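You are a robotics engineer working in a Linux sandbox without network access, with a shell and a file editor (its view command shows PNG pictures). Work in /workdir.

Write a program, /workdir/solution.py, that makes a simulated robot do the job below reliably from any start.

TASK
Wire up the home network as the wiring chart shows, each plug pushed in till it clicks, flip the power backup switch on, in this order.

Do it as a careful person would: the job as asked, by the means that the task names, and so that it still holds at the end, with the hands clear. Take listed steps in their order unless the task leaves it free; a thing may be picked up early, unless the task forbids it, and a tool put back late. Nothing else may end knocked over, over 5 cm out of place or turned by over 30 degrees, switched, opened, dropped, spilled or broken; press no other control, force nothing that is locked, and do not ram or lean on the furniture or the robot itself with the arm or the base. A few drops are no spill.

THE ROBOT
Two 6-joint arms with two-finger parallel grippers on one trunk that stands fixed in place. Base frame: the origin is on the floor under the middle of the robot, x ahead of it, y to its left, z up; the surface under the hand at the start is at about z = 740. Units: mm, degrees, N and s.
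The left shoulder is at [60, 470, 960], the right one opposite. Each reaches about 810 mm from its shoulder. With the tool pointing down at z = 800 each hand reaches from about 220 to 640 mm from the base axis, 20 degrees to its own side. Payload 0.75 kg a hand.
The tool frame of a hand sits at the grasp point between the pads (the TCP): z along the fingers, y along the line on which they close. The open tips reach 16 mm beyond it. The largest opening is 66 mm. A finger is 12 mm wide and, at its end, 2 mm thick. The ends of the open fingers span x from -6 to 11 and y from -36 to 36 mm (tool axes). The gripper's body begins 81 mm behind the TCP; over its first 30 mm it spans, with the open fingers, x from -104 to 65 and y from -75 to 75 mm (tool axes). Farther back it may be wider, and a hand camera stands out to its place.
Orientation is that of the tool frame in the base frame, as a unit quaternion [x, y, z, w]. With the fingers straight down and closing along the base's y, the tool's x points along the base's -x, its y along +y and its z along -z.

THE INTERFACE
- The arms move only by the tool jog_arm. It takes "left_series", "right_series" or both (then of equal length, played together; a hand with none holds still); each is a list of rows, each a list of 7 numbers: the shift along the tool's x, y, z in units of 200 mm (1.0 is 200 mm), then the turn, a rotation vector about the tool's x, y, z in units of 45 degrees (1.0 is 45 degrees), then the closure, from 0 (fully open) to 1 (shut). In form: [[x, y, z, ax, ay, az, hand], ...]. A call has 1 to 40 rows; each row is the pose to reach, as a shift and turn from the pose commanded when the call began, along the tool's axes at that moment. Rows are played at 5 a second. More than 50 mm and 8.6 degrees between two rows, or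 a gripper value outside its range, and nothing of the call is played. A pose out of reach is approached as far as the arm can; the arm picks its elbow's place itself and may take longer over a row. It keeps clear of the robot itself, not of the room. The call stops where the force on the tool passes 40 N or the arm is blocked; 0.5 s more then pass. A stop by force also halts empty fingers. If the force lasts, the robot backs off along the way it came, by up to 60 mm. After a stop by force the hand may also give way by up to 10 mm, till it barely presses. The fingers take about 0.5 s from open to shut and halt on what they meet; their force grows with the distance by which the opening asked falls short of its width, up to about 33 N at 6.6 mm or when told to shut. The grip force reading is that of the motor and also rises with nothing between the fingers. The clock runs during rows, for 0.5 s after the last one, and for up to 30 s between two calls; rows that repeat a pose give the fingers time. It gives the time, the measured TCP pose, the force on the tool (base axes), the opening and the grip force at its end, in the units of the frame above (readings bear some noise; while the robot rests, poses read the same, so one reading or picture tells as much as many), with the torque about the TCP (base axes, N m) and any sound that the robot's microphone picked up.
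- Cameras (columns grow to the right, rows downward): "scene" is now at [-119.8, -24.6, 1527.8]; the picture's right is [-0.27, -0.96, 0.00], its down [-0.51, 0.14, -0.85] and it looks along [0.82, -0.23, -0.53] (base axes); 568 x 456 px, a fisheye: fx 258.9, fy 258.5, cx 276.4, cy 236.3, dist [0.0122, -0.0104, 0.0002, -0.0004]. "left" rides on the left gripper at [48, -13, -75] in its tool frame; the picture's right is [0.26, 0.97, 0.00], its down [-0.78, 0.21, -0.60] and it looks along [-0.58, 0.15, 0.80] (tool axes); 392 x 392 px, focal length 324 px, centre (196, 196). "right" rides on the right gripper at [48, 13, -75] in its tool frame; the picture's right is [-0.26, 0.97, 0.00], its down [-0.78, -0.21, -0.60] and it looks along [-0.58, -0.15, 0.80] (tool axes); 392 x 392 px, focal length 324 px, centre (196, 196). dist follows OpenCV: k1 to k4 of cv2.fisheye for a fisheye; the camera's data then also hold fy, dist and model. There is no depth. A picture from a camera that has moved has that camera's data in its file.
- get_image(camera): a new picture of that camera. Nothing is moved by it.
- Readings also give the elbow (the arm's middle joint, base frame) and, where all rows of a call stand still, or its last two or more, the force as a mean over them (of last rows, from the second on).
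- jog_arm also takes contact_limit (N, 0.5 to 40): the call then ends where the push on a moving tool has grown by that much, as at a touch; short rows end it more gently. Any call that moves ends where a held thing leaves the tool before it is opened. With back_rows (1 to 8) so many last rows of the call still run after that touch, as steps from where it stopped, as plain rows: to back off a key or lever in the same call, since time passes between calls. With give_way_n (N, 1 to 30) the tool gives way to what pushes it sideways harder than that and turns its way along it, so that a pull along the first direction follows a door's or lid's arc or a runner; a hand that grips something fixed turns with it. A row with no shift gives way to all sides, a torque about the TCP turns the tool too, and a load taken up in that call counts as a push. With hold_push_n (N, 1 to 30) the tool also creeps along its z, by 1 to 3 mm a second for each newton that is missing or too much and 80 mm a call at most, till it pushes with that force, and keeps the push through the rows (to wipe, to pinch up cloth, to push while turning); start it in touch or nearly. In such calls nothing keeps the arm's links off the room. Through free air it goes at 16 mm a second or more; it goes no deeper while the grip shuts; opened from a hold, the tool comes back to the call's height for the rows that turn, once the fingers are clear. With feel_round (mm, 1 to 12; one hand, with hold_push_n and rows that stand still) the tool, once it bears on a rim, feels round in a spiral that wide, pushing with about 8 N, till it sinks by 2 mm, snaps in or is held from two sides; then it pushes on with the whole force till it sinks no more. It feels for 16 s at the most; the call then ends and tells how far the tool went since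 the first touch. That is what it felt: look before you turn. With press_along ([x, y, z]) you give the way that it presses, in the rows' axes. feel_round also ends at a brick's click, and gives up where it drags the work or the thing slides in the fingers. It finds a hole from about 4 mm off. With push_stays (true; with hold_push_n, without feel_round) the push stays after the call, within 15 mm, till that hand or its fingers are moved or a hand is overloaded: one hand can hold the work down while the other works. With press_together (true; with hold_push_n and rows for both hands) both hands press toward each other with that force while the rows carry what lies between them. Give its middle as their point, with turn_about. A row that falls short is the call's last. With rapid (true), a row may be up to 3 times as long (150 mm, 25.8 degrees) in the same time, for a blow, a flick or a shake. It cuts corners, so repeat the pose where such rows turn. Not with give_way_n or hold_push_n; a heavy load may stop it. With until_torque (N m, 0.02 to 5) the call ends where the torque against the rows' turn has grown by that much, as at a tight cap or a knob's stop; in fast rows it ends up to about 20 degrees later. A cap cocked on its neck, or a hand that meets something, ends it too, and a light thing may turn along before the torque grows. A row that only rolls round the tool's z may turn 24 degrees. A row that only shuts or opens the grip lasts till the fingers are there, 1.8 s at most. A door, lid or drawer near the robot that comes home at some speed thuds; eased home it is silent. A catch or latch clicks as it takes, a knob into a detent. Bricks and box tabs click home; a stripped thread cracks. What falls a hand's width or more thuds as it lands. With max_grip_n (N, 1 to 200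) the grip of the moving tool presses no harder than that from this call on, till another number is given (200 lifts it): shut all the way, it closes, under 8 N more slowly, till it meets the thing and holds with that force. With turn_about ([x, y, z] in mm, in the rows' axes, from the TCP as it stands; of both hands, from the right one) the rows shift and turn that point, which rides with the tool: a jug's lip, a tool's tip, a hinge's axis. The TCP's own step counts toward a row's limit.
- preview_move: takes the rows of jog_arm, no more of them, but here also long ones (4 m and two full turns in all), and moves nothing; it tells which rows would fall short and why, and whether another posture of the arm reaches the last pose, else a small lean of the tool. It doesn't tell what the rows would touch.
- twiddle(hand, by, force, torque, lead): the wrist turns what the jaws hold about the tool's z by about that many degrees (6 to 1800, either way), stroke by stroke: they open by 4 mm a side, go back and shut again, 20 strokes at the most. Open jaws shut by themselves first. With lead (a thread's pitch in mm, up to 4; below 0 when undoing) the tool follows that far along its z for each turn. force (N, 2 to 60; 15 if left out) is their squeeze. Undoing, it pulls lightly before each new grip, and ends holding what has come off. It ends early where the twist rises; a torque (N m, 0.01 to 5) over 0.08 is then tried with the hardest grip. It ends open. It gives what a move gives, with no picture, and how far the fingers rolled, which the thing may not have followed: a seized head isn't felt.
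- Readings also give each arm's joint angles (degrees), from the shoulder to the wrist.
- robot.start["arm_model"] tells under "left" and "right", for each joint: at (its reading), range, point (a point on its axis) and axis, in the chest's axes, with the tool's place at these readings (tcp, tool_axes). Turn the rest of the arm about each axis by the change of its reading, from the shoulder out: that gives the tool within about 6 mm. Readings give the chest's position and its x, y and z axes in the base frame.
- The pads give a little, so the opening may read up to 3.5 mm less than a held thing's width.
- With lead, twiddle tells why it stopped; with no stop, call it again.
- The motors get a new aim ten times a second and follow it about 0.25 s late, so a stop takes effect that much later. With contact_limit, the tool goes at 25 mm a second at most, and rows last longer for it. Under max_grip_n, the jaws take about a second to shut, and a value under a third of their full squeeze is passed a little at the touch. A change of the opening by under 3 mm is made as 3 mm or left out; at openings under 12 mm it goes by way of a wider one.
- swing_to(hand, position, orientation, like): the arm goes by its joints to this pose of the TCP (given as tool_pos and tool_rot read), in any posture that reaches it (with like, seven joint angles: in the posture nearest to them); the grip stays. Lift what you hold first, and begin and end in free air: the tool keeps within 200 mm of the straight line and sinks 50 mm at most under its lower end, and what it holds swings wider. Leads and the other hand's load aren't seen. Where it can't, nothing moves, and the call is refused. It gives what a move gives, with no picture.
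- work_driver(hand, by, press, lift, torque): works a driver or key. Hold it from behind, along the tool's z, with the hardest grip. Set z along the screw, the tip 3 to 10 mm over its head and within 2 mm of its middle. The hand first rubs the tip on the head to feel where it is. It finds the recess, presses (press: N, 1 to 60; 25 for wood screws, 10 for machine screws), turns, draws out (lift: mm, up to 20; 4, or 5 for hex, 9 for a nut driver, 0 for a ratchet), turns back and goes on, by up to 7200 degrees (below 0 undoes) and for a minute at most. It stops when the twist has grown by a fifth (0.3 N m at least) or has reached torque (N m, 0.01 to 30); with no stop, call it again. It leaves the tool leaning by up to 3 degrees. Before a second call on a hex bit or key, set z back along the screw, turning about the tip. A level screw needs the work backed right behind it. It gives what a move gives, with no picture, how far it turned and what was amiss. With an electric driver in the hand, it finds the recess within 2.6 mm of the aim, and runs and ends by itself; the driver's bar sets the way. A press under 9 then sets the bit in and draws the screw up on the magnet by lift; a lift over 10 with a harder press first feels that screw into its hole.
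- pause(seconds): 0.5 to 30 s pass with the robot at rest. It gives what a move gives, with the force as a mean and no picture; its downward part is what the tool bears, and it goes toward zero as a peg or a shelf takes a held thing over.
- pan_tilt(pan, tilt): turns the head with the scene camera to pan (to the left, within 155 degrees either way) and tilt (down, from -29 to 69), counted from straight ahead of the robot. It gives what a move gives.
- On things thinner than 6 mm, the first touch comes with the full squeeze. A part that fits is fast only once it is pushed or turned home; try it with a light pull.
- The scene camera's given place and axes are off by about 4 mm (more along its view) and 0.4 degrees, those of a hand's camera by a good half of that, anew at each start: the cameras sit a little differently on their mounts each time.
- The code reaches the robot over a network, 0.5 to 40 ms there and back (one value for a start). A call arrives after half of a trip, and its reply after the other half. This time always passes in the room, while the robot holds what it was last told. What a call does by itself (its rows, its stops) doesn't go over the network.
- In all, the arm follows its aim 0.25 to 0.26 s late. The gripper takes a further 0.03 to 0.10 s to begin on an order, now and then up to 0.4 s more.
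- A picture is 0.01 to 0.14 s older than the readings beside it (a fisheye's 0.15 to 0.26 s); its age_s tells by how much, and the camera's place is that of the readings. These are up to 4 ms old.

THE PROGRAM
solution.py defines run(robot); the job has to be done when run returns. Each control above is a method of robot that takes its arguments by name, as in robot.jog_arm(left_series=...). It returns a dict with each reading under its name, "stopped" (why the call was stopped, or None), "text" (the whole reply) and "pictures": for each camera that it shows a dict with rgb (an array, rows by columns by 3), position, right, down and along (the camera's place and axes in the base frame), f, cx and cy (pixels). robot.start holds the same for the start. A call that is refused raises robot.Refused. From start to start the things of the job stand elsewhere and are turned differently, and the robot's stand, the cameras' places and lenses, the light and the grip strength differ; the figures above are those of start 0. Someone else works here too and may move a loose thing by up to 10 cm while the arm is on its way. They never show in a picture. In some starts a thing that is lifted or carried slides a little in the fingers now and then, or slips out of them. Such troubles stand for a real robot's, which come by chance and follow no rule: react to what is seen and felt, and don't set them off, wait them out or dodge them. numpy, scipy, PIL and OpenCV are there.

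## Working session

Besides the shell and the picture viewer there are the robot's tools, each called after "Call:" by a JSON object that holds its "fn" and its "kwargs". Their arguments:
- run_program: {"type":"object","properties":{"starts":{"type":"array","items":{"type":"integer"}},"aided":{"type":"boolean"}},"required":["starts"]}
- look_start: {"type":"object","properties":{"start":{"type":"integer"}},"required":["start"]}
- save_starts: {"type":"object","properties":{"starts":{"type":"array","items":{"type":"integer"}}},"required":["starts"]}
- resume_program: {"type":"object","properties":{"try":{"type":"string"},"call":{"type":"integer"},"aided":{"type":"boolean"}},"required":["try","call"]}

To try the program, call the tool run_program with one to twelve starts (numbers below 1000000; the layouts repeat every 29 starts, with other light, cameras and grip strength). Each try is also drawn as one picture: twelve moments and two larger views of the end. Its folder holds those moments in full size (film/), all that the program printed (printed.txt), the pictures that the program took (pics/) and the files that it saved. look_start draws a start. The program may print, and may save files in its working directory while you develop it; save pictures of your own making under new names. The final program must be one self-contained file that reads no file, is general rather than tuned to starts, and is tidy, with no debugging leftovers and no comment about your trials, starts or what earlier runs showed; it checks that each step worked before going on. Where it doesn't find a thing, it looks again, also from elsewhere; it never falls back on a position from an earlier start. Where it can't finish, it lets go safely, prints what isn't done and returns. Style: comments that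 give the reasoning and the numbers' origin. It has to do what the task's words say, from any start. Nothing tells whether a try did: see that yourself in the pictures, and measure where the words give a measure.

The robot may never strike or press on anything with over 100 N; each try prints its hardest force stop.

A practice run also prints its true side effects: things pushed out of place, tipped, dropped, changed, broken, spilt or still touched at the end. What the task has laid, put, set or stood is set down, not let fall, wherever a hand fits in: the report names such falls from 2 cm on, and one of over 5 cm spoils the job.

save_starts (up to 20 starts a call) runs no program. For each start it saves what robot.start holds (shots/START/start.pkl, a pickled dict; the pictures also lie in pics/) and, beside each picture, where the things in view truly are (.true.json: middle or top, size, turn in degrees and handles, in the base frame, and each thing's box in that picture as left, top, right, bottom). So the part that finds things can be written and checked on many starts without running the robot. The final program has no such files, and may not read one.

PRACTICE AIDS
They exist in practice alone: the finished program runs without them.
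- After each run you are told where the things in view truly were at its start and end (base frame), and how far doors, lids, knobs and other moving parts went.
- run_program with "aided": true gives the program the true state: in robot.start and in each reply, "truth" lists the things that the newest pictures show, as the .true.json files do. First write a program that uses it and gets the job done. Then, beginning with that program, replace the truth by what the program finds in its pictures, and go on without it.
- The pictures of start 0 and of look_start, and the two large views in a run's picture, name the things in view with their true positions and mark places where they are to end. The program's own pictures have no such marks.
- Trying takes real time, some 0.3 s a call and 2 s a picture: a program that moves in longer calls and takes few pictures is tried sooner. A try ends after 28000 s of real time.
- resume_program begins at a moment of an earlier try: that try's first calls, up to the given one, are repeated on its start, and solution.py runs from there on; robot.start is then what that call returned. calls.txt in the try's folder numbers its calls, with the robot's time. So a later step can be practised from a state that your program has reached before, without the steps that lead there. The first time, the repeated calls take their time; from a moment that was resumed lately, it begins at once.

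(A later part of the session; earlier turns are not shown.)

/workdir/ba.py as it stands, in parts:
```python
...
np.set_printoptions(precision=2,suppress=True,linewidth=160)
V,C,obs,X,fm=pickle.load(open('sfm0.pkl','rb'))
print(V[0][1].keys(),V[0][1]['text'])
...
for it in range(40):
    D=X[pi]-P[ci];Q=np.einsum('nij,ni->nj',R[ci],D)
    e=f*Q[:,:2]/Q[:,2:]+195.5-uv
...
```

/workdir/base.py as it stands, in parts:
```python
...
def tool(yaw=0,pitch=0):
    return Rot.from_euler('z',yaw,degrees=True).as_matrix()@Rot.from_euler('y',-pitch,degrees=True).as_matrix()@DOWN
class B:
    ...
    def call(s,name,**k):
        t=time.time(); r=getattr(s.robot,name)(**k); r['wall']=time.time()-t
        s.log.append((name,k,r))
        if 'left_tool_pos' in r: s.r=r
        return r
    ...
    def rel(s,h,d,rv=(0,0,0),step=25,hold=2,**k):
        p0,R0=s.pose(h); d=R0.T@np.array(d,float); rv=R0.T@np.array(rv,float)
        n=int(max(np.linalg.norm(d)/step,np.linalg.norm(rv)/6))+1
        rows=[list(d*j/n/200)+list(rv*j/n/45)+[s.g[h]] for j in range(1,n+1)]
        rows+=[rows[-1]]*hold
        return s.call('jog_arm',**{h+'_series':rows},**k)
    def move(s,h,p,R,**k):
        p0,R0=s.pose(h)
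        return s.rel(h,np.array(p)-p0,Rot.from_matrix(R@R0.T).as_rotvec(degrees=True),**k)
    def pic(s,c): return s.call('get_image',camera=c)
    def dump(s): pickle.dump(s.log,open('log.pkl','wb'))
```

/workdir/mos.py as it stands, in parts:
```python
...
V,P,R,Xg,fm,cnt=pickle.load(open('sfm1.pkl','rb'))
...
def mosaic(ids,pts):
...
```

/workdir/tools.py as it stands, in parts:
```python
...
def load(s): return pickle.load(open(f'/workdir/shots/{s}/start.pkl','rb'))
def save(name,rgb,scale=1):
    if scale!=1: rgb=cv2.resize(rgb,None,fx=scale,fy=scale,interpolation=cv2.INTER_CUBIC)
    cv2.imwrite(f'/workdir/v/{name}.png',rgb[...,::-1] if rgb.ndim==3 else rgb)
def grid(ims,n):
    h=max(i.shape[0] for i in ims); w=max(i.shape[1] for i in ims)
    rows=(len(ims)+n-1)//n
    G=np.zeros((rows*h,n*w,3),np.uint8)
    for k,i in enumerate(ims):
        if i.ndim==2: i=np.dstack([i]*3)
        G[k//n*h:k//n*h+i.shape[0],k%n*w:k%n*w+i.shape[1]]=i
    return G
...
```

View /workdir/v/a.png

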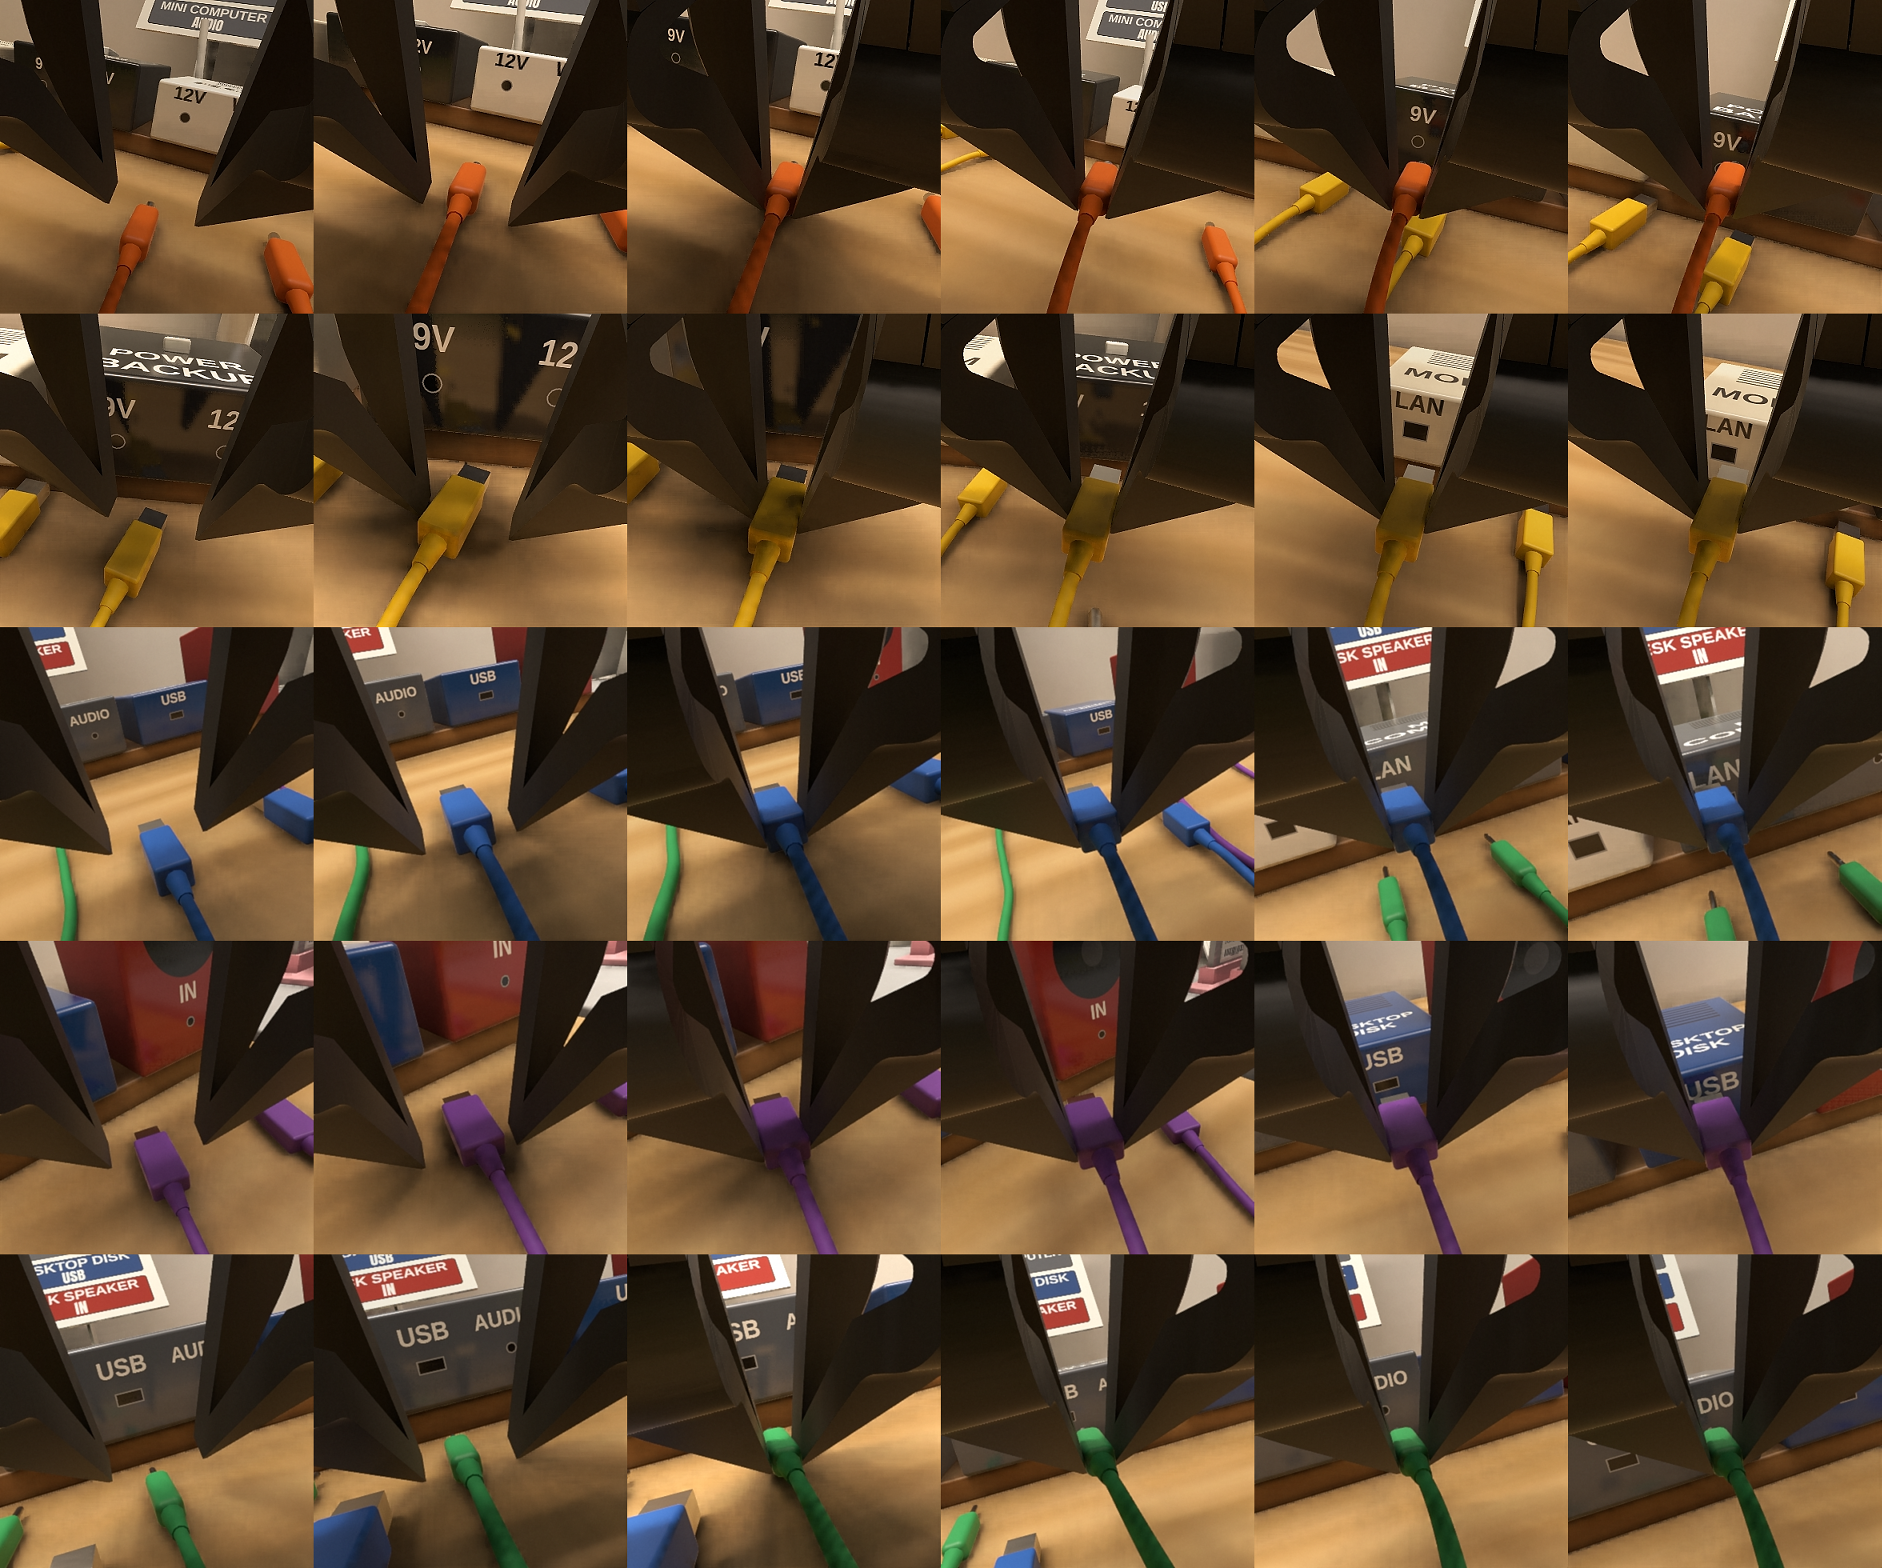

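View /workdir/v/b.png

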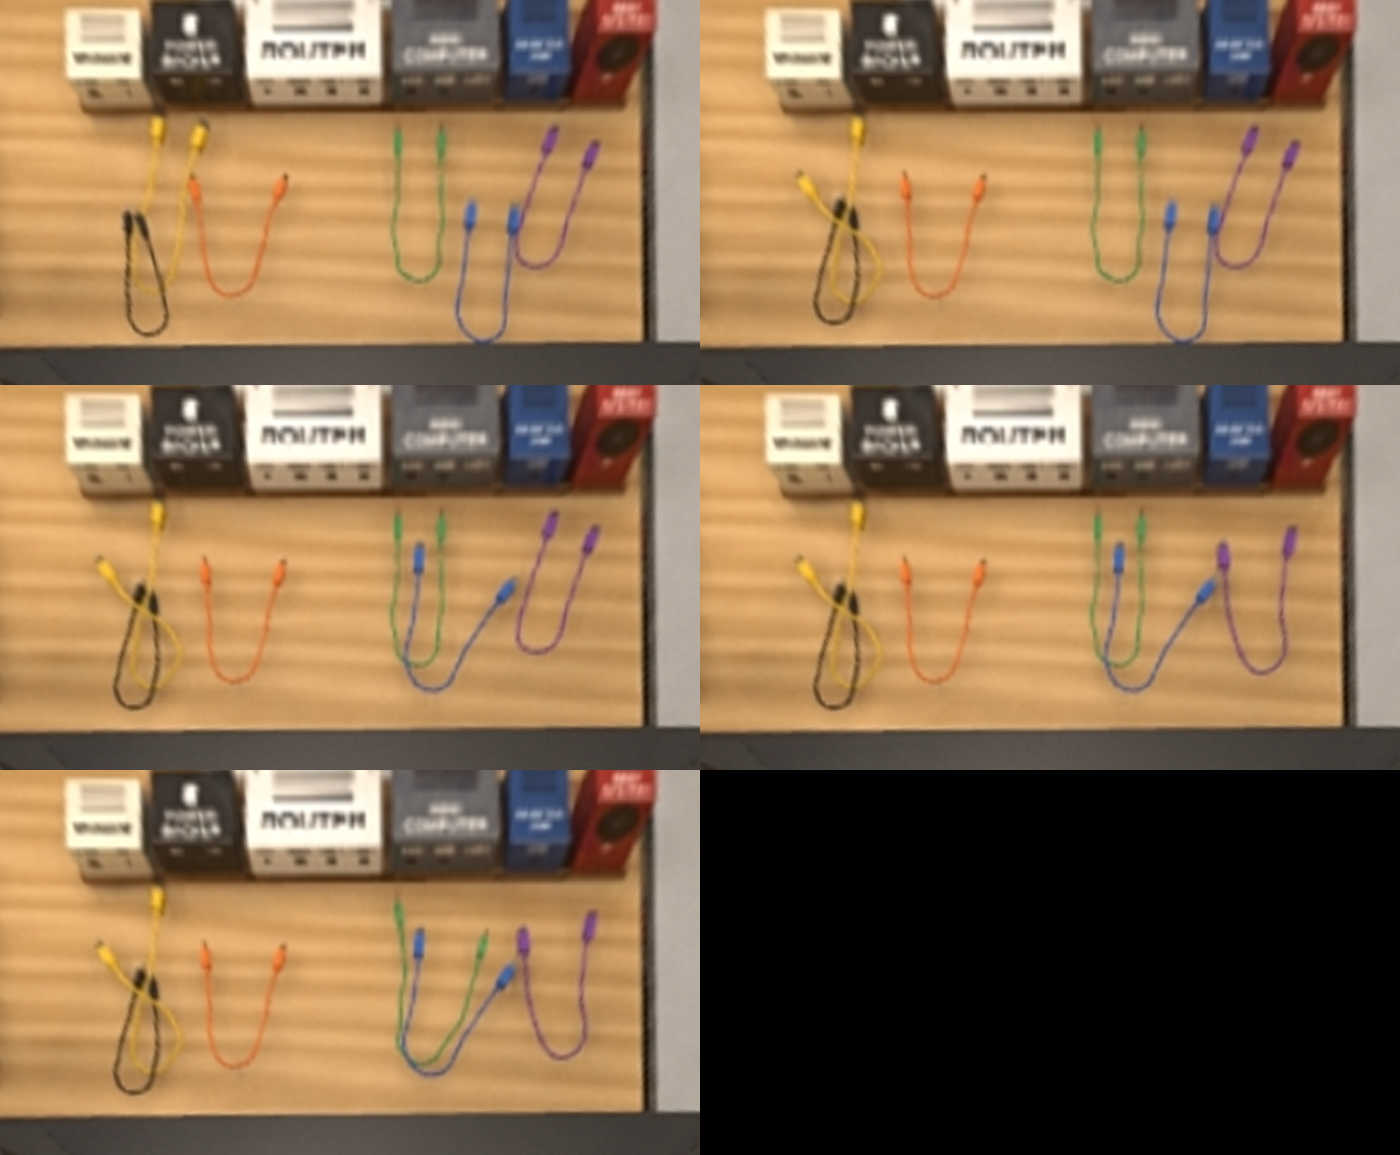

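```bash
cd /workdir; cat > loc.py <<'E'
import numpy as np, cv2, pickle
from scipy.spatial.transform import Rotation as Rot
BOARD=14.
# name: y centre, width, depth, height, grey, ink grey, sockets
DEV={'MODEM':(276,96,80,42,.8,.1,{'LAN':('net',23),'9V':('dc',-23)}),
'POWER BACKUP':(159,106,90,50,.15,.8,{'9V':('dc',24),'12V':('dc',-24)}),
'ROUTER':(0,180,90,42,.85,.1,{'12V':('dc',66),'WAN':('net',22),'LAN 1':('net',-22),'LAN 2':('net',-66)}),
'MINI COMPUTER':(-176,140,100,52,.35,.85,{'LAN':('net',44),'USB':('usb',0),'AUDIO':('jack',-44)}),
'DESKTOP DISK':(-300,76,100,48,.28,.85,{'USB':('usb',0)}),
'DESK SPEAKER':(-392,76,70,100,.28,.85,{'IN':('jack',0)})}
S=4
def faces(DEV,tex,BOARD=BOARD):
    """origin, u, v (3D spans), texture; in drawing groups"""
    F=[]
    flat=lambda g:np.full((2,2),g,np.float32)
    F.append([(np.array([-400,700,0.]),np.array([0,-1200,0.]),np.array([400,0,0.]),flat(.55),None)][:0]+[(np.array([0,700,0.]),np.array([0,-1200,0.]),np.array([-400,0,0.]),flat(.5),None)])
    def box(y,w,d,z0,h,front,top,side,name):
        a=np.array([0,y+w/2,z0+h]);U=np.array([0,-w,0.]);X=np.array([d,0,0.]);Z=np.array([0,0,-h*1.])
        return [(a,U,Z,front,(name,'front')),(a+X,U,-X,top,(name,'top')),(a+X,-X,Z,side,None),(a+U,X,Z,side,None)]
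    F.append(box(-53,770,110,0,BOARD,flat(.25),flat(.3),flat(.25),'board'))
    for n,(y,w,d,h,g,ink,_) in DEV.items():
        F.append(box(y,w,d,BOARD,h,tex.get((n,'front'),flat(g*.75)),tex.get((n,'top'),flat(g*1.1)),flat(g*.6),n))
    return F
def render(F,P,R,f=324.2,size=(392,392),ss=2):
    W,H=size; K=np.array([[f*ss,0,(W*ss-1)/2],[0,f*ss,(H*ss-1)/2],[0,0,1]])
    im=np.full((H*ss,W*ss),.5,np.float32); ids=np.zeros((H*ss,W*ss),np.uint8); L=[None]
    order=F[:2]+sorted(F[2:],key=lambda b:-abs((b[0][0]+b[0][1]/2-P)[1]))
    for b in order:
        for o,u,v,t,key in b:
            n=np.cross(v,u)
            if n@(P-o)<=0: continue
            Q=(np.array([o,o+u,o+u+v,o+v])-P)@R; poly=[]
            for a,c in zip(Q,np.roll(Q,-1,0)):
                if a[2]>10: poly.append(a)
                if (a[2]>10)!=(c[2]>10): poly.append(a+(c-a)*(10-a[2])/(c[2]-a[2]))
            if len(poly)<3: continue
            q=np.array(poly)@K.T;q=q[:,:2]/q[:,2:]
            x0,y0=np.clip(q.min(0).astype(int),0,[W*ss,H*ss]);x1,y1=np.clip(q.max(0).astype(int)+2,0,[W*ss,H*ss])
            if x1<=x0 or y1<=y0: continue
            th,tw=t.shape
            M=np.array([[1,0,-x0],[0,1,-y0],[0,0,1]])@K@R.T@np.c_[u/tw,v/th,o-P+u/tw/2+v/th/2]
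            m=cv2.warpPerspective(np.ones((th,tw),np.uint8),M,(x1-x0,y1-y0),flags=cv2.INTER_NEAREST)>0
            if Q[:,2].min()<=10:
                mm=np.zeros(m.shape,np.uint8);cv2.fillConvexPoly(mm,np.round(q-[x0,y0]).astype(np.int32),1);m&=cv2.dilate(mm,None)>0
            L.append((o,n/np.linalg.norm(n),key))
            np.copyto(im[y0:y1,x0:x1],cv2.warpPerspective(t,M,(x1-x0,y1-y0),borderMode=cv2.BORDER_REPLICATE),where=m); ids[y0:y1,x0:x1][m]=len(L)-1
    return cv2.resize(im,size,interpolation=cv2.INTER_AREA),ids[::ss,::ss],L
def grey(rgb): return cv2.cvtColor(rgb,cv2.COLOR_RGB2GRAY).astype(np.float32)/255
def skew(v):
    z=0*v[:,0];return np.stack([np.stack([z,-v[:,2],v[:,1]],-1),np.stack([v[:,2],z,-v[:,0]],-1),np.stack([-v[:,1],v[:,0],z],-1)],1)
def match(F,g,free,P,R,rad,half,f=324.2):
    H,W=g.shape;c=np.array([(W-1)/2,(H-1)/2])
    im,ids,L=render(F,P,R,f,(W,H)); im=cv2.GaussianBlur(im,(0,0),1.);g=cv2.GaussianBlur(g,(0,0),.7)
    gx,gy=cv2.Sobel(im,-1,1,0)/8,cv2.Sobel(im,-1,0,1)/8;k=(2*half+1,)*2
    xx,xy,yy=[cv2.blur(a,k) for a in(gx*gx,gx*gy,gy*gy)]
    ok=cv2.erode((free&(ids>0)).astype(np.uint8),np.ones(k,np.uint8),borderValue=0)>0
    ok&=(xx+yy>1e-4)
    gp=cv2.copyMakeBorder(g,rad,rad,rad,rad,cv2.BORDER_REPLICATE)
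    out=[]
    for y in range(half,H-half,half):
        for x in range(half,W-half,half):
            if not ok[y,x]: continue
            s=cv2.matchTemplate(gp[y-half:y+half+2*rad+1,x-half:x+half+2*rad+1],im[y-half:y+half+1,x-half:x+half+1],cv2.TM_CCOEFF_NORMED)
            o,n,key=L[ids[y,x]];d=R@np.r_[(np.array([x,y])-c)/f,1];X=P+d*((o-P)@n)/(d@n)
            T=np.array([[xx[y,x],xy[y,x]],[xy[y,x],yy[y,x]]]);T/=np.trace(T)
            out.append((X,np.array([x,y]),s,T,key))
    return out
def peaks(M,rad,shift,r,thr=.75):
    X=[];U=[];Wt=[];Ks=[]
    yy,xx=np.mgrid[-rad:rad+1,-rad:rad+1];d2=(xx-shift[0])**2+(yy-shift[1])**2
    for x,uv,s,T,key in M:
        j,i=np.unravel_index(np.argmax(np.where(d2<=r*r,s-.05*d2/r/r,-1)),s.shape)
        if s[j,i]<thr or not(0<i<2*rad and 0<j<2*rad): continue
        n=s[j-1:j+2,i-1:i+2].astype(float);gr=np.array([n[1,2]-n[1,0],n[2,1]-n[0,1]])/2
        hxy=(n[2,2]+n[0,0]-n[0,2]-n[2,0])/4;Hs=-np.array([[n[1,2]+n[1,0]-2*n[1,1],hxy],[hxy,n[2,1]+n[0,1]-2*n[1,1]]])
        d=np.linalg.solve(Hs+2e-3*np.eye(2),gr)
        if np.abs(d).max()>1.5: continue
        w,v=np.linalg.eigh(T);w=np.clip(w-.08,0,None)
        X.append(x);U.append(uv+[i-rad,j-rad]+d);Wt.append((v*np.sqrt(w)).T*min(1,np.sqrt(.05/(1.001-s[j,i]))));Ks.append(key)
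    return np.array(X).reshape(-1,3),np.array(U).reshape(-1,2),np.array(Wt).reshape(-1,2,2),Ks
def solve(X,U,Wt,P,R,P0,R0,sp,sr,sig,f=324.2,c=195.5):
    pw=np.r_[[1/sp]*3,[1/np.radians(sr)]*3]
    for it in range(10):
        D=X-P;Q=D@R;e=np.einsum('nij,nj->ni',Wt,f*Q[:,:2]/Q[:,2:]+c-U)
        s=sig*max(1,8*.6**it);w=1/np.sqrt(1+(e**2).sum(1)/s**2)/sig/2
        Jq=np.zeros((len(e),2,3));Jq[:,0,0]=Jq[:,1,1]=f/Q[:,2];Jq[:,:,2]=-f*Q[:,:2]/Q[:,2:]**2
        JX=Wt@Jq@R.T;Jm=(np.concatenate([-JX,JX@skew(D)],2)*w[:,None,None]).reshape(-1,6)
        pe=np.r_[P-P0,Rot.from_matrix(R@R0.T).as_rotvec()]
        d=-np.linalg.solve(Jm.T@Jm+np.diag(pw**2),Jm.T@(e*w[:,None]).ravel()+pw**2*pe)
        P=P+d[:3];R=Rot.from_rotvec(d[3:]).as_matrix()@R
    return P,R,Jm.T@Jm,np.linalg.norm(e,axis=1)
def locate(F,rgb,free,P0,R0,sp=6,sr=4,rad=45,f=324.2):
    g=grey(rgb);P,R=P0,R0
    M=match(F,g,free,P,R,rad,14)
    if len(M)<3: return None
    vote=sum(cv2.dilate(np.clip(s-.4,0,None)**2,np.ones((7,7)))*(.05+np.linalg.eigvalsh(T)[0]) for _,_,s,T,_ in M)
    vote=cv2.GaussianBlur(vote.astype(np.float32),(0,0),3)
    j,i=np.unravel_index(np.argmax(vote),vote.shape)
    X,U,Wt,Ks=peaks(M,rad,(i-rad,j-rad),12,.6)
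    if len(X)<3: return None
    P,R,I,e=solve(X,U,Wt,P,R,P0,R0,sp,sr,1.5)
    for rad,half,sig in((8,10,.6),(4,8,.3),(3,8,.25)):
        X,U,Wt,Ks=peaks(match(F,g,free,P,R,rad,half),rad,(0,0),rad)
        if len(X)<3: return None
        P,R,I,e=solve(X,U,Wt,P,R,P0,R0,sp,sr,sig)
    return dict(P=P,R=R,I=I,e=e,X=X,U=U,W=Wt,keys=Ks)
E
cat > boot.py <<'E'
from tools import *
from loc import *
exec(open('mos.py').read().split('s=4.5')[0])
np.set_printoptions(precision=2,suppress=True,linewidth=160)
# per device: y and z of the socket middle in the first mosaic
cen={'MODEM':(357.7,781.2),'POWER BACKUP':(242.1,780.4),'ROUTER':(84.8,779.1),'MINI COMPUTER':(-90.2,777.9),'DESKTOP DISK':(-214,776.9),'DESK SPEAKER':(-307,775.9)}
tex={}
for n,(y,w,d,h,g,ink,_) in DEV.items():
    Z,Y=np.meshgrid(h-20-(np.arange(h*S)+.5)/S,w/2-(np.arange(w*S)+.5)/S,indexing='ij')
    tex[n,'front']=grey(mosaic([0,1,2,3,4,5,6,7,26,29,30,31,32,56,57,58,59,60,62,63,61,43,42],np.dstack([0*Y+547,Y*.997+cen[n][0],Z+cen[n][1]+Y*.008])))
F=faces(DEV,tex);O=np.array([548,86,740.]);out=[];res=[]
for i,(h,r) in enumerate(V):
    c=r['pictures'][h];P0=c['position']-O;R0=np.array([c['right'],c['down'],c['along']]).T
    R0=Rot.from_rotvec([-1.3,1,-2] if h=='left' else [3.2,.8,-2.1],degrees=True).as_matrix()@Rot.from_matrix(R0).as_matrix()
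    s=locate(F,c['rgb'],fm[h]==0,P0,R0);res.append(s)
    if s: print(i,h,len(s['e']),(s['e']<.5).sum(),s['P']-P0,Rot.from_matrix(s['R']@R0.T).as_rotvec(degrees=True))
pickle.dump((tex,res),open('boot.pkl','wb'))
for i in(1,11,13,15,18,30,38,39,40,41,43,45):
    s=res[i];h,r=V[i]
    if s is None: continue
    im=render(F,s['P'],s['R'])[0];e=cv2.Canny((im*255).astype(np.uint8),20,40)>0
    a=r['pictures'][h]['rgb'].copy();a[e]=(0,255,0);out.append(a[::-1,::-1])
save('a',grid(out,4))
E
time python3 boot.py
```

```text
0 left 142 110 [ -7.7    0.37 -21.65] [ 0.01 -5.66  0.51]
1 left 208 129 [ -4.21   2.6  -18.33] [-0.4  -4.18  0.16]
2 left 138 112 [ -4.75   0.45 -18.28] [ 0.18 -4.94  0.81]
3 left 185 137 [ -3.1    3.43 -15.91] [-0.34 -4.03  0.11]
4 left 170 116 [ -7.78   3.47 -24.25] [-0.28 -7.66 -0.19]
5 left 256 178 [-3.94  3.01 -8.99] [-0.37 -1.65 -0.12]
6 left 240 195 [-5.62  4.42 -9.29] [-0.43 -2.06 -0.79]
7 left 225 151 [ -8.4    4.27 -19.2 ] [-0.33 -6.05 -1.21]
8 left 244 203 [ 1.59 -4.78 17.95] [-4.34 -2.86 -0.93]
9 left 248 211 [-1.71  0.99  4.54] [-3.1  -1.75 -1.63]
10 left 155 119 [-2.61 -0.08 -5.46] [-1.18 -1.06  0.1 ]
11 left 159 88 [-2.06 -0.7  -2.56] [-1.24 -1.19  0.49]
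12 left 64 26 [ 1.7   9.96 -1.67] [ 0.93 -1.1  -0.3 ]
13 left 137 61 [-1.04  3.2  -8.61] [-1.95 -2.06 -0.65]
14 left 147 81 [  2.43   1.5  -11.12] [-1.57 -1.9  -0.38]
15 left 108 58 [ -1.23   2.34 -10.26] [-1.93 -3.15 -0.56]
16 left 101 88 [  2.83   1.11 -15.97] [-0.61 -4.29  0.47]
17 left 136 111 [ -1.67  -2.33 -16.17] [-0.42 -3.52  0.78]
18 left 177 135 [ -9.94   3.86 -19.89] [-1.22 -4.48 -0.46]
19 left 225 168 [ -7.95   6.56 -10.24] [-1.49 -1.82 -1.37]
20 left 188 141 [ 2.96  1.57 -6.36] [-1.82 -0.52  0.66]
21 left 142 90 [  4.4   -3.28 -13.99] [-1.52 -5.78  1.56]
22 left 71 50 [1.68 0.19 6.97] [-2.19  0.14  0.43]
23 left 303 221 [ -3.87   0.37 -10.31] [-2.03 -3.73  0.85]
24 left 209 143 [  5.82   2.11 -10.2 ] [-0.15 -5.7   1.61]
26 right 122 83 [ -3.16  11.32 -19.29] [-2.23 -4.46 -3.96]
27 right 154 88 [  1.36   3.05 -15.67] [-0.66 -2.85 -1.15]
28 right 150 102 [ -1.7   -0.79 -21.51] [ 0.07 -5.41  0.15]
29 right 186 107 [  1.18  -2.05 -17.49] [ 0.02 -3.75  0.38]
30 right 264 177 [ -0.79  -0.26 -23.97] [-0.33 -6.3   0.07]
31 right 237 166 [ -0.36   1.39 -23.67] [-0.39 -6.03 -0.09]
32 right 290 148 [  1.35   5.13 -20.38] [-0.65 -4.68 -0.85]
33 right 291 153 [  1.3    5.19 -20.77] [-0.67 -4.87 -0.89]
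34 right 292 154 [  1.07   4.55 -20.52] [-0.65 -4.75 -0.9 ]
35 right 302 185 [  1.74   4.06 -17.6 ] [-0.62 -3.62 -0.51]
36 right 293 205 [  0.56   1.4  -15.14] [-0.44 -3.4   0.42]
37 right 187 107 [ 7.06  0.74 -2.  ] [0.13 0.07 0.31]
38 right 165 123 [-0.9  -0.67 -8.28] [-0.92 -1.16 -0.24]
39 right 172 116 [ 0.94 -7.54 -9.71] [ 1.35 -1.2   0.35]
40 right 116 88 [-1.1   1.96 -8.45] [-0.7  -1.87 -0.44]
41 right 99 83 [ 5.34  7.25 -5.03] [-3.17 -0.26 -1.31]
42 right 99 64 [ -1.66   6.85 -11.38] [-1.19 -2.77 -1.41]
43 right 145 119 [  1.51  -1.05 -15.6 ] [ 0.06 -2.08  0.08]
44 right 189 168 [ -4.12   2.54 -20.43] [-0.66 -3.43 -0.4 ]
45 right 255 195 [ -1.51   3.12 -19.49] [-0.77 -2.82  0.19]
46 right 117 90 [  1.89   1.34 -21.74] [-1.14 -4.12 -1.37]
47 right 141 72 [ 10.95   3.54 -16.57] [-2.18 -3.37 -1.27]
49 right 138 124 [  2.38   4.51 -11.57] [-2.73 -1.7  -1.97]
50 right 152 111 [ 0.63  1.47 -8.41] [-1.57 -2.07 -2.1 ]
51 right 30 18 [-4.57 -0.06 -4.59] [-0.33  2.24 -1.06]
52 right 173 123 [ 7.15  0.96 -7.7 ] [-0.49  0.82  0.48]
53 right 308 241 [ 1.42  3.88 -7.4 ] [-1.03 -1.34 -1.5 ]
54 right 85 57 [-7.43  2.74 -9.56] [-0.91 -2.64 -0.49]
56 left 165 120 [ -1.87  -1.1  -11.38] [ 0.22 -3.39  1.34]
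57 left 159 135 [ -1.59   2.51 -10.92] [-0.58 -2.86  0.5 ]
58 left 271 197 [ -4.62   1.14 -10.42] [-0.61 -2.99  0.54]
59 left 300 191 [ -6.56   2.17 -10.44] [-0.64 -3.31 -0.18]
60 right 157 96 [  0.63  10.18 -13.05] [-2.48 -3.35 -3.52]
61 right 182 146 [ -1.67  -2.01 -15.8 ] [ 0.56 -4.22  0.52]
62 right 200 168 [ -0.88   0.65 -14.7 ] [-0.38 -3.53 -0.6 ]
63 right 255 206 [ -0.29   1.88 -15.81] [-0.66 -3.62 -0.59]
real	0m27.508s
user	0m29.921s
sys	0m1.565s
```

View /workdir/v/a.png

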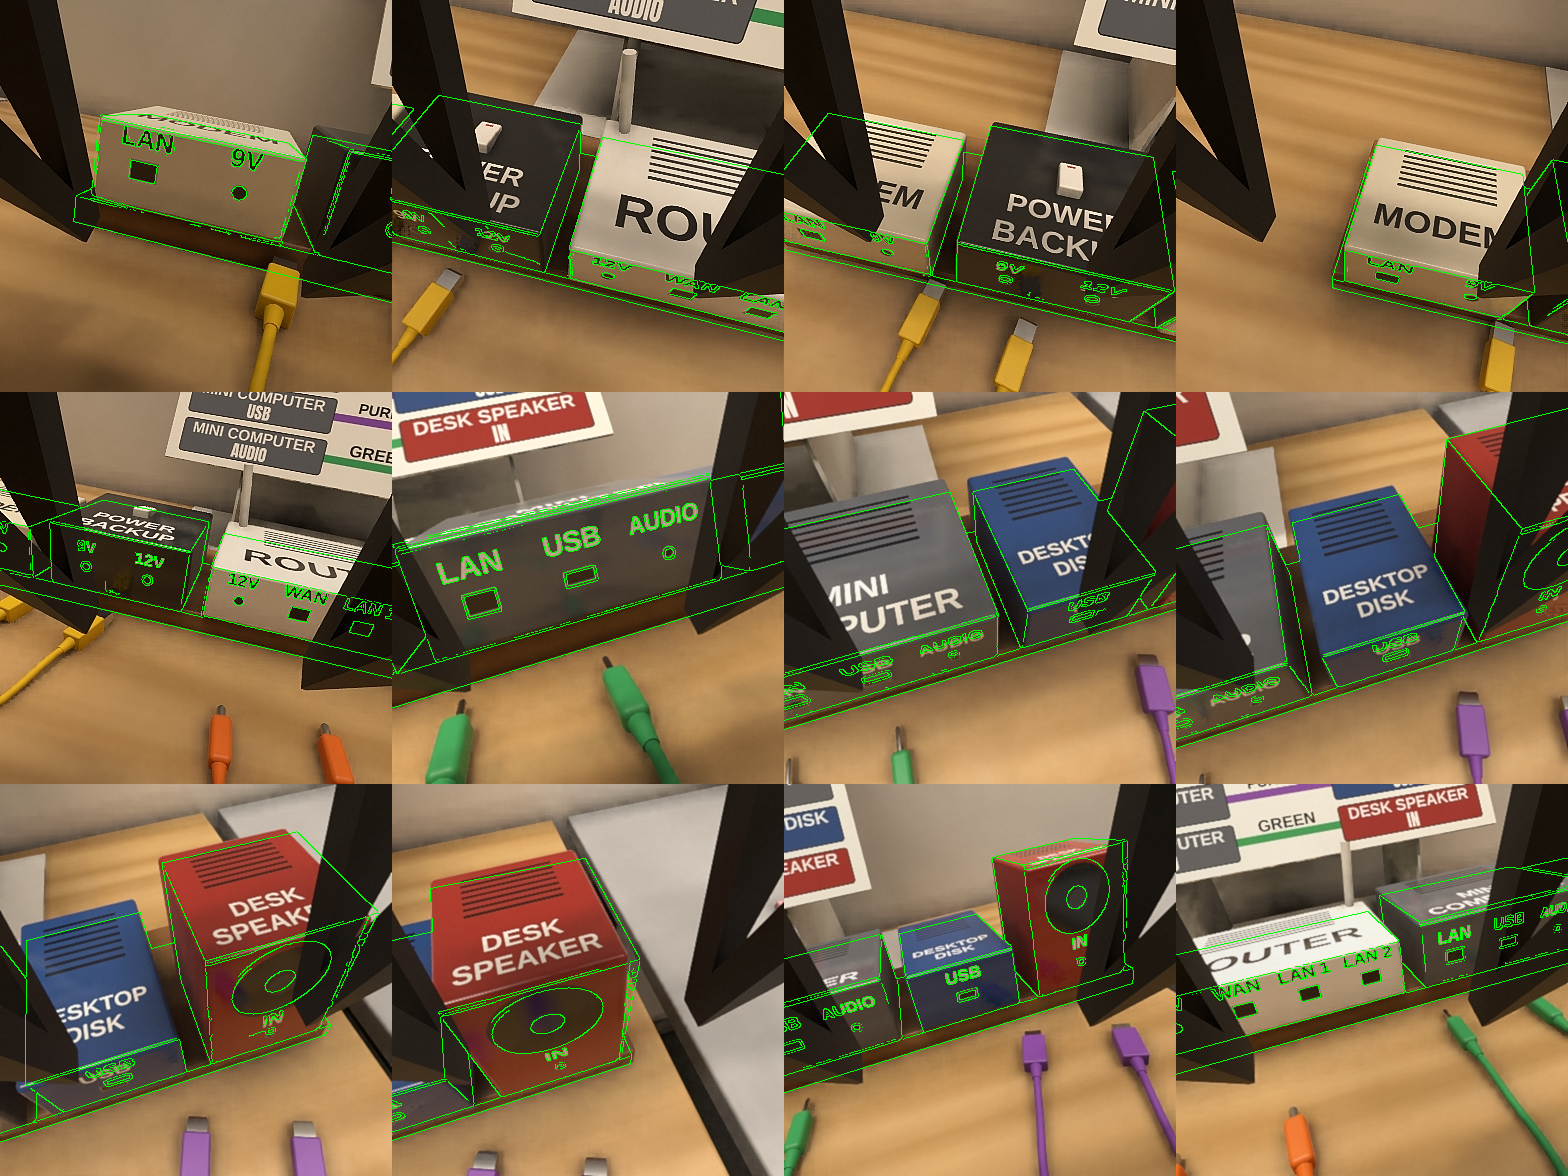

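```bash
cd /workdir; cat > ba2.py <<'E'
from tools import *
from loc import *
import scipy.sparse as sp, scipy.sparse.linalg as sl
np.set_printoptions(precision=2,suppress=True,linewidth=160)
def bundle(P,R,P0,R0,X,obs,res,iters=25):
    ci=obs[:,0].astype(int);pi=obs[:,1].astype(int);uv=obs[:,2:];n=len(P);m=len(X);f=324.2
    mi=np.concatenate([[i]*len(s['X']) for i,s in enumerate(res) if s]).astype(int)
    mX,mU,mW=[np.concatenate([s[k] for s in res if s]) for k in'XUW']
    ca=np.r_[ci,mi];ua=np.r_[uv,mU];Wa=np.r_[np.tile(np.eye(2),(len(ci),1,1)),mW*.5];pa=np.r_[pi,0*mi];fr=np.r_[np.ones(len(ci)),0*mi]
    for it in range(iters):
        D=np.r_[X[pi],mX]-P[ca];Q=np.einsum('nij,ni->nj',R[ca],D)
        e=np.einsum('nij,nj->ni',Wa,f*Q[:,:2]/Q[:,2:]+195.5-ua)
        s=max(.25,10*.7**it);w=1/np.sqrt(1+(e**2).sum(1)/s**2)/.4
        Jq=np.zeros((len(e),2,3));Jq[:,0,0]=Jq[:,1,1]=f/Q[:,2];Jq[:,:,2]=-f*Q[:,:2]/Q[:,2:]**2
        JX=Wa@Jq@R[ca].transpose(0,2,1);Jc=np.concatenate([-JX,JX@skew(D),JX*fr[:,None,None]],2)*w[:,None,None]
        cols=np.c_[ca[:,None]*6+np.arange(6),6*n+pa[:,None]*3+np.arange(3)]
        Jm=sp.csr_matrix((Jc.ravel(),(np.repeat(np.arange(2*len(e)),9),np.repeat(cols,2,0).ravel())),(2*len(e),6*n+3*m))
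        pw=np.r_[np.tile([1/5]*3+[1/np.radians(3)]*3,n),np.full(3*m,1e-2)]
        pe=np.r_[np.c_[P-P0,Rot.from_matrix(R@R0.transpose(0,2,1)).as_rotvec()].ravel(),np.zeros(3*m)]
        d=-sl.spsolve((Jm.T@Jm+sp.diags(pw**2)).tocsc(),Jm.T@(e*w[:,None]).ravel()+pw**2*pe)
        dc=d[:6*n].reshape(n,6);P=P+dc[:,:3];R=Rot.from_rotvec(dc[:,3:]).as_matrix()@R;X=X+d[6*n:].reshape(m,3)
    print(np.median(np.linalg.norm(e[:len(ci)],axis=1)),np.median(np.linalg.norm(e[len(ci):],axis=1)))
    return P,R,X
def extract(V,P,R,F,fm,ids,S=4):
    out={};rs=[render(F,P[i],R[i])[1:] for i in ids]
    for b in F:
        for o,u,v,t,key in b:
            if key is None or key[0]=='board': continue
            lu,lv=np.linalg.norm(u),np.linalg.norm(v);n=np.cross(v,u)/lu/lv
            pts=o+(np.arange(int(lu*S))+.5)[None,:,None]/S*u/lu+(np.arange(int(lv*S))+.5)[:,None,None]/S*v/lv
            A=[];Ws=[]
            for i,(idm,L) in zip(ids,rs):
                k=[j for j,l in enumerate(L) if l and l[2]==key]
                if not k: continue
                h=V[i][0];Q=(pts-P[i])@R[i];uv=(324.2*Q[...,:2]/Q[...,2:]+195.5).astype(np.float32)
                ok=cv2.remap(((cv2.dilate((idm==k[0]).astype(np.uint8),None)>0)&(fm[h]==0)).astype(np.uint8),uv[...,0],uv[...,1],cv2.INTER_NEAREST)>0
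                if ok.mean()<.1: continue
                g=cv2.remap(grey(V[i][1]['pictures'][h]['rgb']),uv[...,0],uv[...,1],cv2.INTER_CUBIC,borderMode=cv2.BORDER_REPLICATE)
                A.append(g/np.median(g[ok]));Ws.append(ok*(abs((P[i]-o)@n)/Q[...,2]**2*1e2)**4+1e-12)
            A=np.array(A);Ws=np.array(Ws);j=np.argsort(A,0);A=np.take_along_axis(A,j,0);Ws=np.take_along_axis(Ws,j,0);cw=np.cumsum(Ws,0)/Ws.sum(0)
            ww=np.clip(cw,.3,.7);ww=np.diff(ww,axis=0,prepend=.3);out[key]=((A*ww).sum(0)/.4).astype(np.float32)
    return out
if __name__=='__main__':
    V,C,obs,X,fm=pickle.load(open('sfm0.pkl','rb'));tex,res=pickle.load(open('boot.pkl','rb'))
    O=np.array([548,86,740.]);P0=np.array([c[0] for c in C])-O;R0=np.array([c[1] for c in C])
    for s in res:
        if s:
            k=np.array([bool(a) and a[1]=='front' and a[0]!='board' for a in s['keys']])&(s['X'][:,2]>22)&(s['X'][:,2]<50)
            for a in'XUW': s[a]=s[a][k]
    P,R,X=bundle(P0,R0,P0,R0,X-O,obs,res,30)
    for i in range(len(P)): print(i,V[i][0],P[i]-P0[i],Rot.from_matrix(R[i]@R0[i].T).as_rotvec(degrees=True))
    D2={n:(a[0],a[1],130)+a[3:] for n,a in DEV.items()}
    T=extract(V,P,R,faces(D2,{}),fm,[i for i in range(len(P)) if res[i] and i not in(12,21,22,24,47,50,51,53,54)])
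    im=np.zeros((240*4,770*4),np.float32)
    for n,(y,w,d,h,g,*_) in D2.items():
        u=int((330-y-w/2)*4);im[:520,u:u+w*4]=T[n,'top']*max(g,.25);im[524:524+h*4,u:u+w*4]=T[n,'front']*max(g,.25)
    for k in range(0,130,10): im[520-k*4,::8]=1
    save('a',(im.clip(0,1)*255).astype(np.uint8),.6)
    pickle.dump((P,R,X,T),open('ba2.pkl','wb'))
E
time python3 ba2.py
```

```text
0.1273658213271717 0.08336276187843497
0 left [-3.51  1.69 -8.84] [-0.98  0.49 -2.11]
1 left [-0.38 -0.55 -4.41] [-1.41  2.39 -0.65]
2 left [-1.91  0.39 -6.4 ] [-1.25  0.86 -1.14]
3 left [-1.39  2.9  -6.15] [-1.5   0.94 -1.7 ]
4 left [-3.66  2.48 -3.55] [-1.57  1.48 -1.76]
5 left [-2.63  2.8  -3.67] [-1.63  1.48 -2.04]
6 left [-3.71  3.34 -2.04] [-1.64  1.81 -2.39]
7 left [-4.03  3.03 -1.38] [-1.64  1.96 -2.74]
8 left [ 3.92 -4.88 20.2 ] [-5.63 -0.83 -2.87]
9 left [ 0.28 -0.91  6.29] [-3.88  0.14 -3.17]
10 left [-3.32  2.55 -6.36] [-3.23 -0.46 -2.32]
11 left [-1.86  2.75 -5.83] [-3.43 -0.7  -2.29]
12 left [-1.69  4.1  -5.38] [-3.88 -0.78 -2.4 ]
13 left [-1.07  5.91 -6.77] [-4.37 -1.21 -2.62]
14 left [ 0.41 -0.16 -8.66] [-2.76 -1.42 -1.57]
15 left [ 0.01 -1.42 -8.48] [-2.41 -1.66 -1.48]
16 left [ 2.83 -3.5  -9.05] [-1.26 -1.75 -0.51]
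17 left [ 0.94 -0.55 -7.72] [-2.16 -0.4  -1.46]
18 left [-2.13  2.02 -3.83] [-2.38  0.91 -2.01]
19 left [-2.86  3.12 -2.24] [-2.4   1.51 -2.6 ]
20 left [ -1.37   0.64 -11.76] [-2.76 -3.54 -1.04]
21 left [ 2.84  0.63 -5.1 ] [-1.33 -3.17  0.01]
22 left [0. 0. 0.] [0. 0. 0.]
23 left [-1.42  0.74 -5.63] [-3.36 -0.82 -1.26]
24 left [ 0.36  5.15 -6.79] [-1.01 -4.12  0.31]
25 left [0. 0. 0.] [0. 0. 0.]
26 right [-2.02 -0.49 -7.96] [ 2.05  0.95 -1.65]
27 right [ 1.75  0.78 -5.87] [ 3.03  2.02 -2.5 ]
28 right [ 1.87 -3.48 -5.21] [ 4.79  2.   -1.3 ]
29 right [ 2.16 -1.57 -7.66] [ 3.12  1.19 -1.92]
30 right [ 1.76 -0.8  -7.31] [ 2.93  1.31 -1.82]
31 right [ 2.54 -0.19 -7.82] [ 2.96  1.32 -1.6 ]
32 right [ 3.83  0.58 -8.23] [ 2.9   1.17 -1.17]
33 right [ 3.53  0.6  -7.74] [ 2.85  1.26 -1.18]
34 right [ 3.38  0.12 -7.96] [ 2.81  1.17 -1.23]
35 right [ 3.8   0.49 -7.91] [ 2.97  1.13 -1.25]
36 right [ 4.02  1.05 -7.23] [ 2.84  0.93 -1.55]
37 right [ 4.61  1.69 -3.78] [ 3.08 -0.24 -1.94]
38 right [ -5.33  -3.43 -12.42] [ 2.52 -2.63 -0.47]
39 right [-5.95 -0.85 -7.4 ] [ 2.82 -2.53 -1.33]
40 right [-1.48 -3.97  6.24] [ 2.82  0.51 -1.52]
41 right [24.44  6.62 -0.65] [ 1.36  8.02 -7.12]
42 right [ 2.11  3.61 -4.6 ] [ 1.65  0.26 -2.51]
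43 right [ 3.44  1.15 -9.89] [ 3.01  0.24 -2.42]
44 right [ 2.13  0.47 -7.15] [ 2.83  1.09 -2.06]
45 right [ 3.71  1.44 -8.34] [ 2.64  1.15 -1.52]
46 right [8.43 0.17 3.54] [ 2.46  3.86 -3.4 ]
47 right [ -0.    -0.07 -10.72] [ 0.89 -1.27 -4.66]
48 right [-1.76 -3.53 -5.87] [-0.41  1.69  1.74]
49 right [ 0.25 -0.64 -8.79] [ 2.37 -0.83 -2.29]
50 right [ 1.74 -1.37 -1.32] [ 0.98 -0.25 -3.4 ]
51 right [1.74 3.58 5.84] [ 5.43  1.71 -5.31]
52 right [ 4.77  2.16 -9.39] [ 2.44  0.53 -1.94]
53 right [ 0.94  3.74 -7.99] [ 2.28 -1.05 -3.51]
54 right [-5.41  2.99 -2.56] [ 0.92 -0.54 -2.59]
55 left [-2.8   4.29 -4.57] [-1.26  1.54 -2.62]
56 left [-0.61  0.83 -6.13] [-1.68 -0.15 -1.3 ]
57 left [-0.64  3.39 -5.67] [-1.87  0.36 -1.97]
58 left [-2.2   2.93 -3.71] [-2.09  0.94 -2.14]
59 left [-3.18  3.34 -1.68] [-2.08  1.48 -2.59]
60 right [-0.63  3.54 -8.73] [ 2.02 -0.82 -3.06]
61 right [ 3.29 -1.49 -6.8 ] [ 4.2   0.91 -2.01]
62 right [ 2.64 -1.02 -7.33] [ 3.1   0.77 -2.05]
63 right [ 2.85 -0.22 -7.6 ] [ 2.92  0.94 -1.89]
real	0m19.576s
user	0m19.244s
sys	0m1.785s
```

View /workdir/v/a.png

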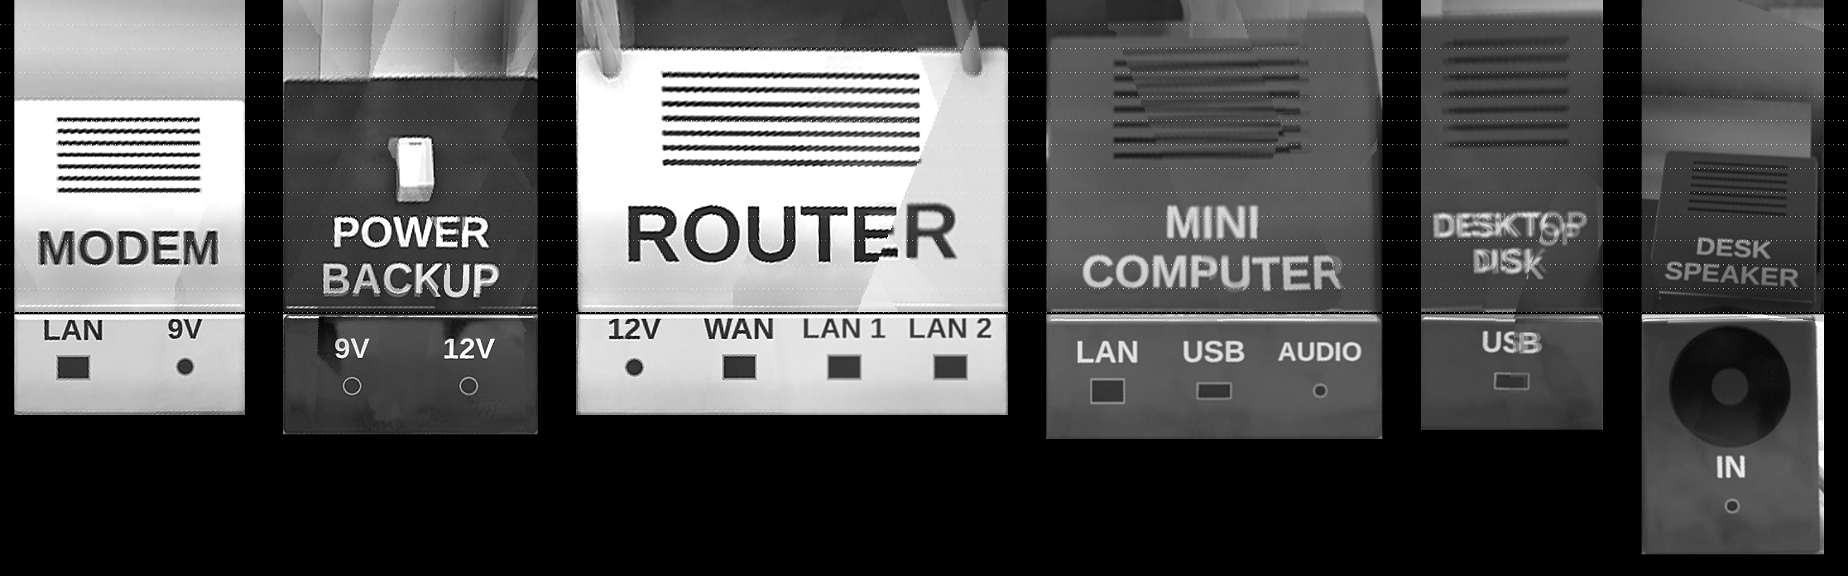

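```bash
cd /workdir; cat > exp.py <<'E'
def run(robot):
    b=B(robot); rng=np.random.default_rng(int(robot.start['left_tool_pos'][0]*10)); t0=time.time()
    b.move('left',[300,420,1050],tool()); b.move('right',[300,-420,1050],tool())
    b.call('pan_tilt',pan=0,tilt=50); b.pic('scene')
    for h,sg in(('left',1),('right',-1)):
        sh=np.array([60,470*sg,960]); P=[]
        while len(P)<44:
            p=np.array([rng.uniform(370,520),sg*rng.uniform(-60,400),rng.choice([790,800,830,880,930])]);pit=rng.uniform(0,38);R=tool(rng.uniform(-30,30),pit)
            if p[2]<870 and p[0]>490: continue
            if pit<15 and p[2]<880 and p[0]>430: continue
            if np.linalg.norm(p-200*R[:,2]-sh)<595: P.append((p,R))
        P.sort(key=lambda a:-sg*a[0][1]); P=P[::2]+P[1::2][::-1]
        for p,R in P:
            b.move(h,p,R,hold=3); b.pic(h)
        b.move(h,[380,sg*330,900],tool(0,20));b.pic(h)
        for g in(.2,.4,.5,.6,.7,.8,1):
            b.g[h]=g;b.rel(h,[0,0,0],hold=4);b.pic(h)
        b.g[h]=0
        b.move(h,[300,420*sg,1050],tool())
    b.dump(); print(t0,time.time())
E
cat base.py exp.py > solution.py
```

```text
(no output)
```

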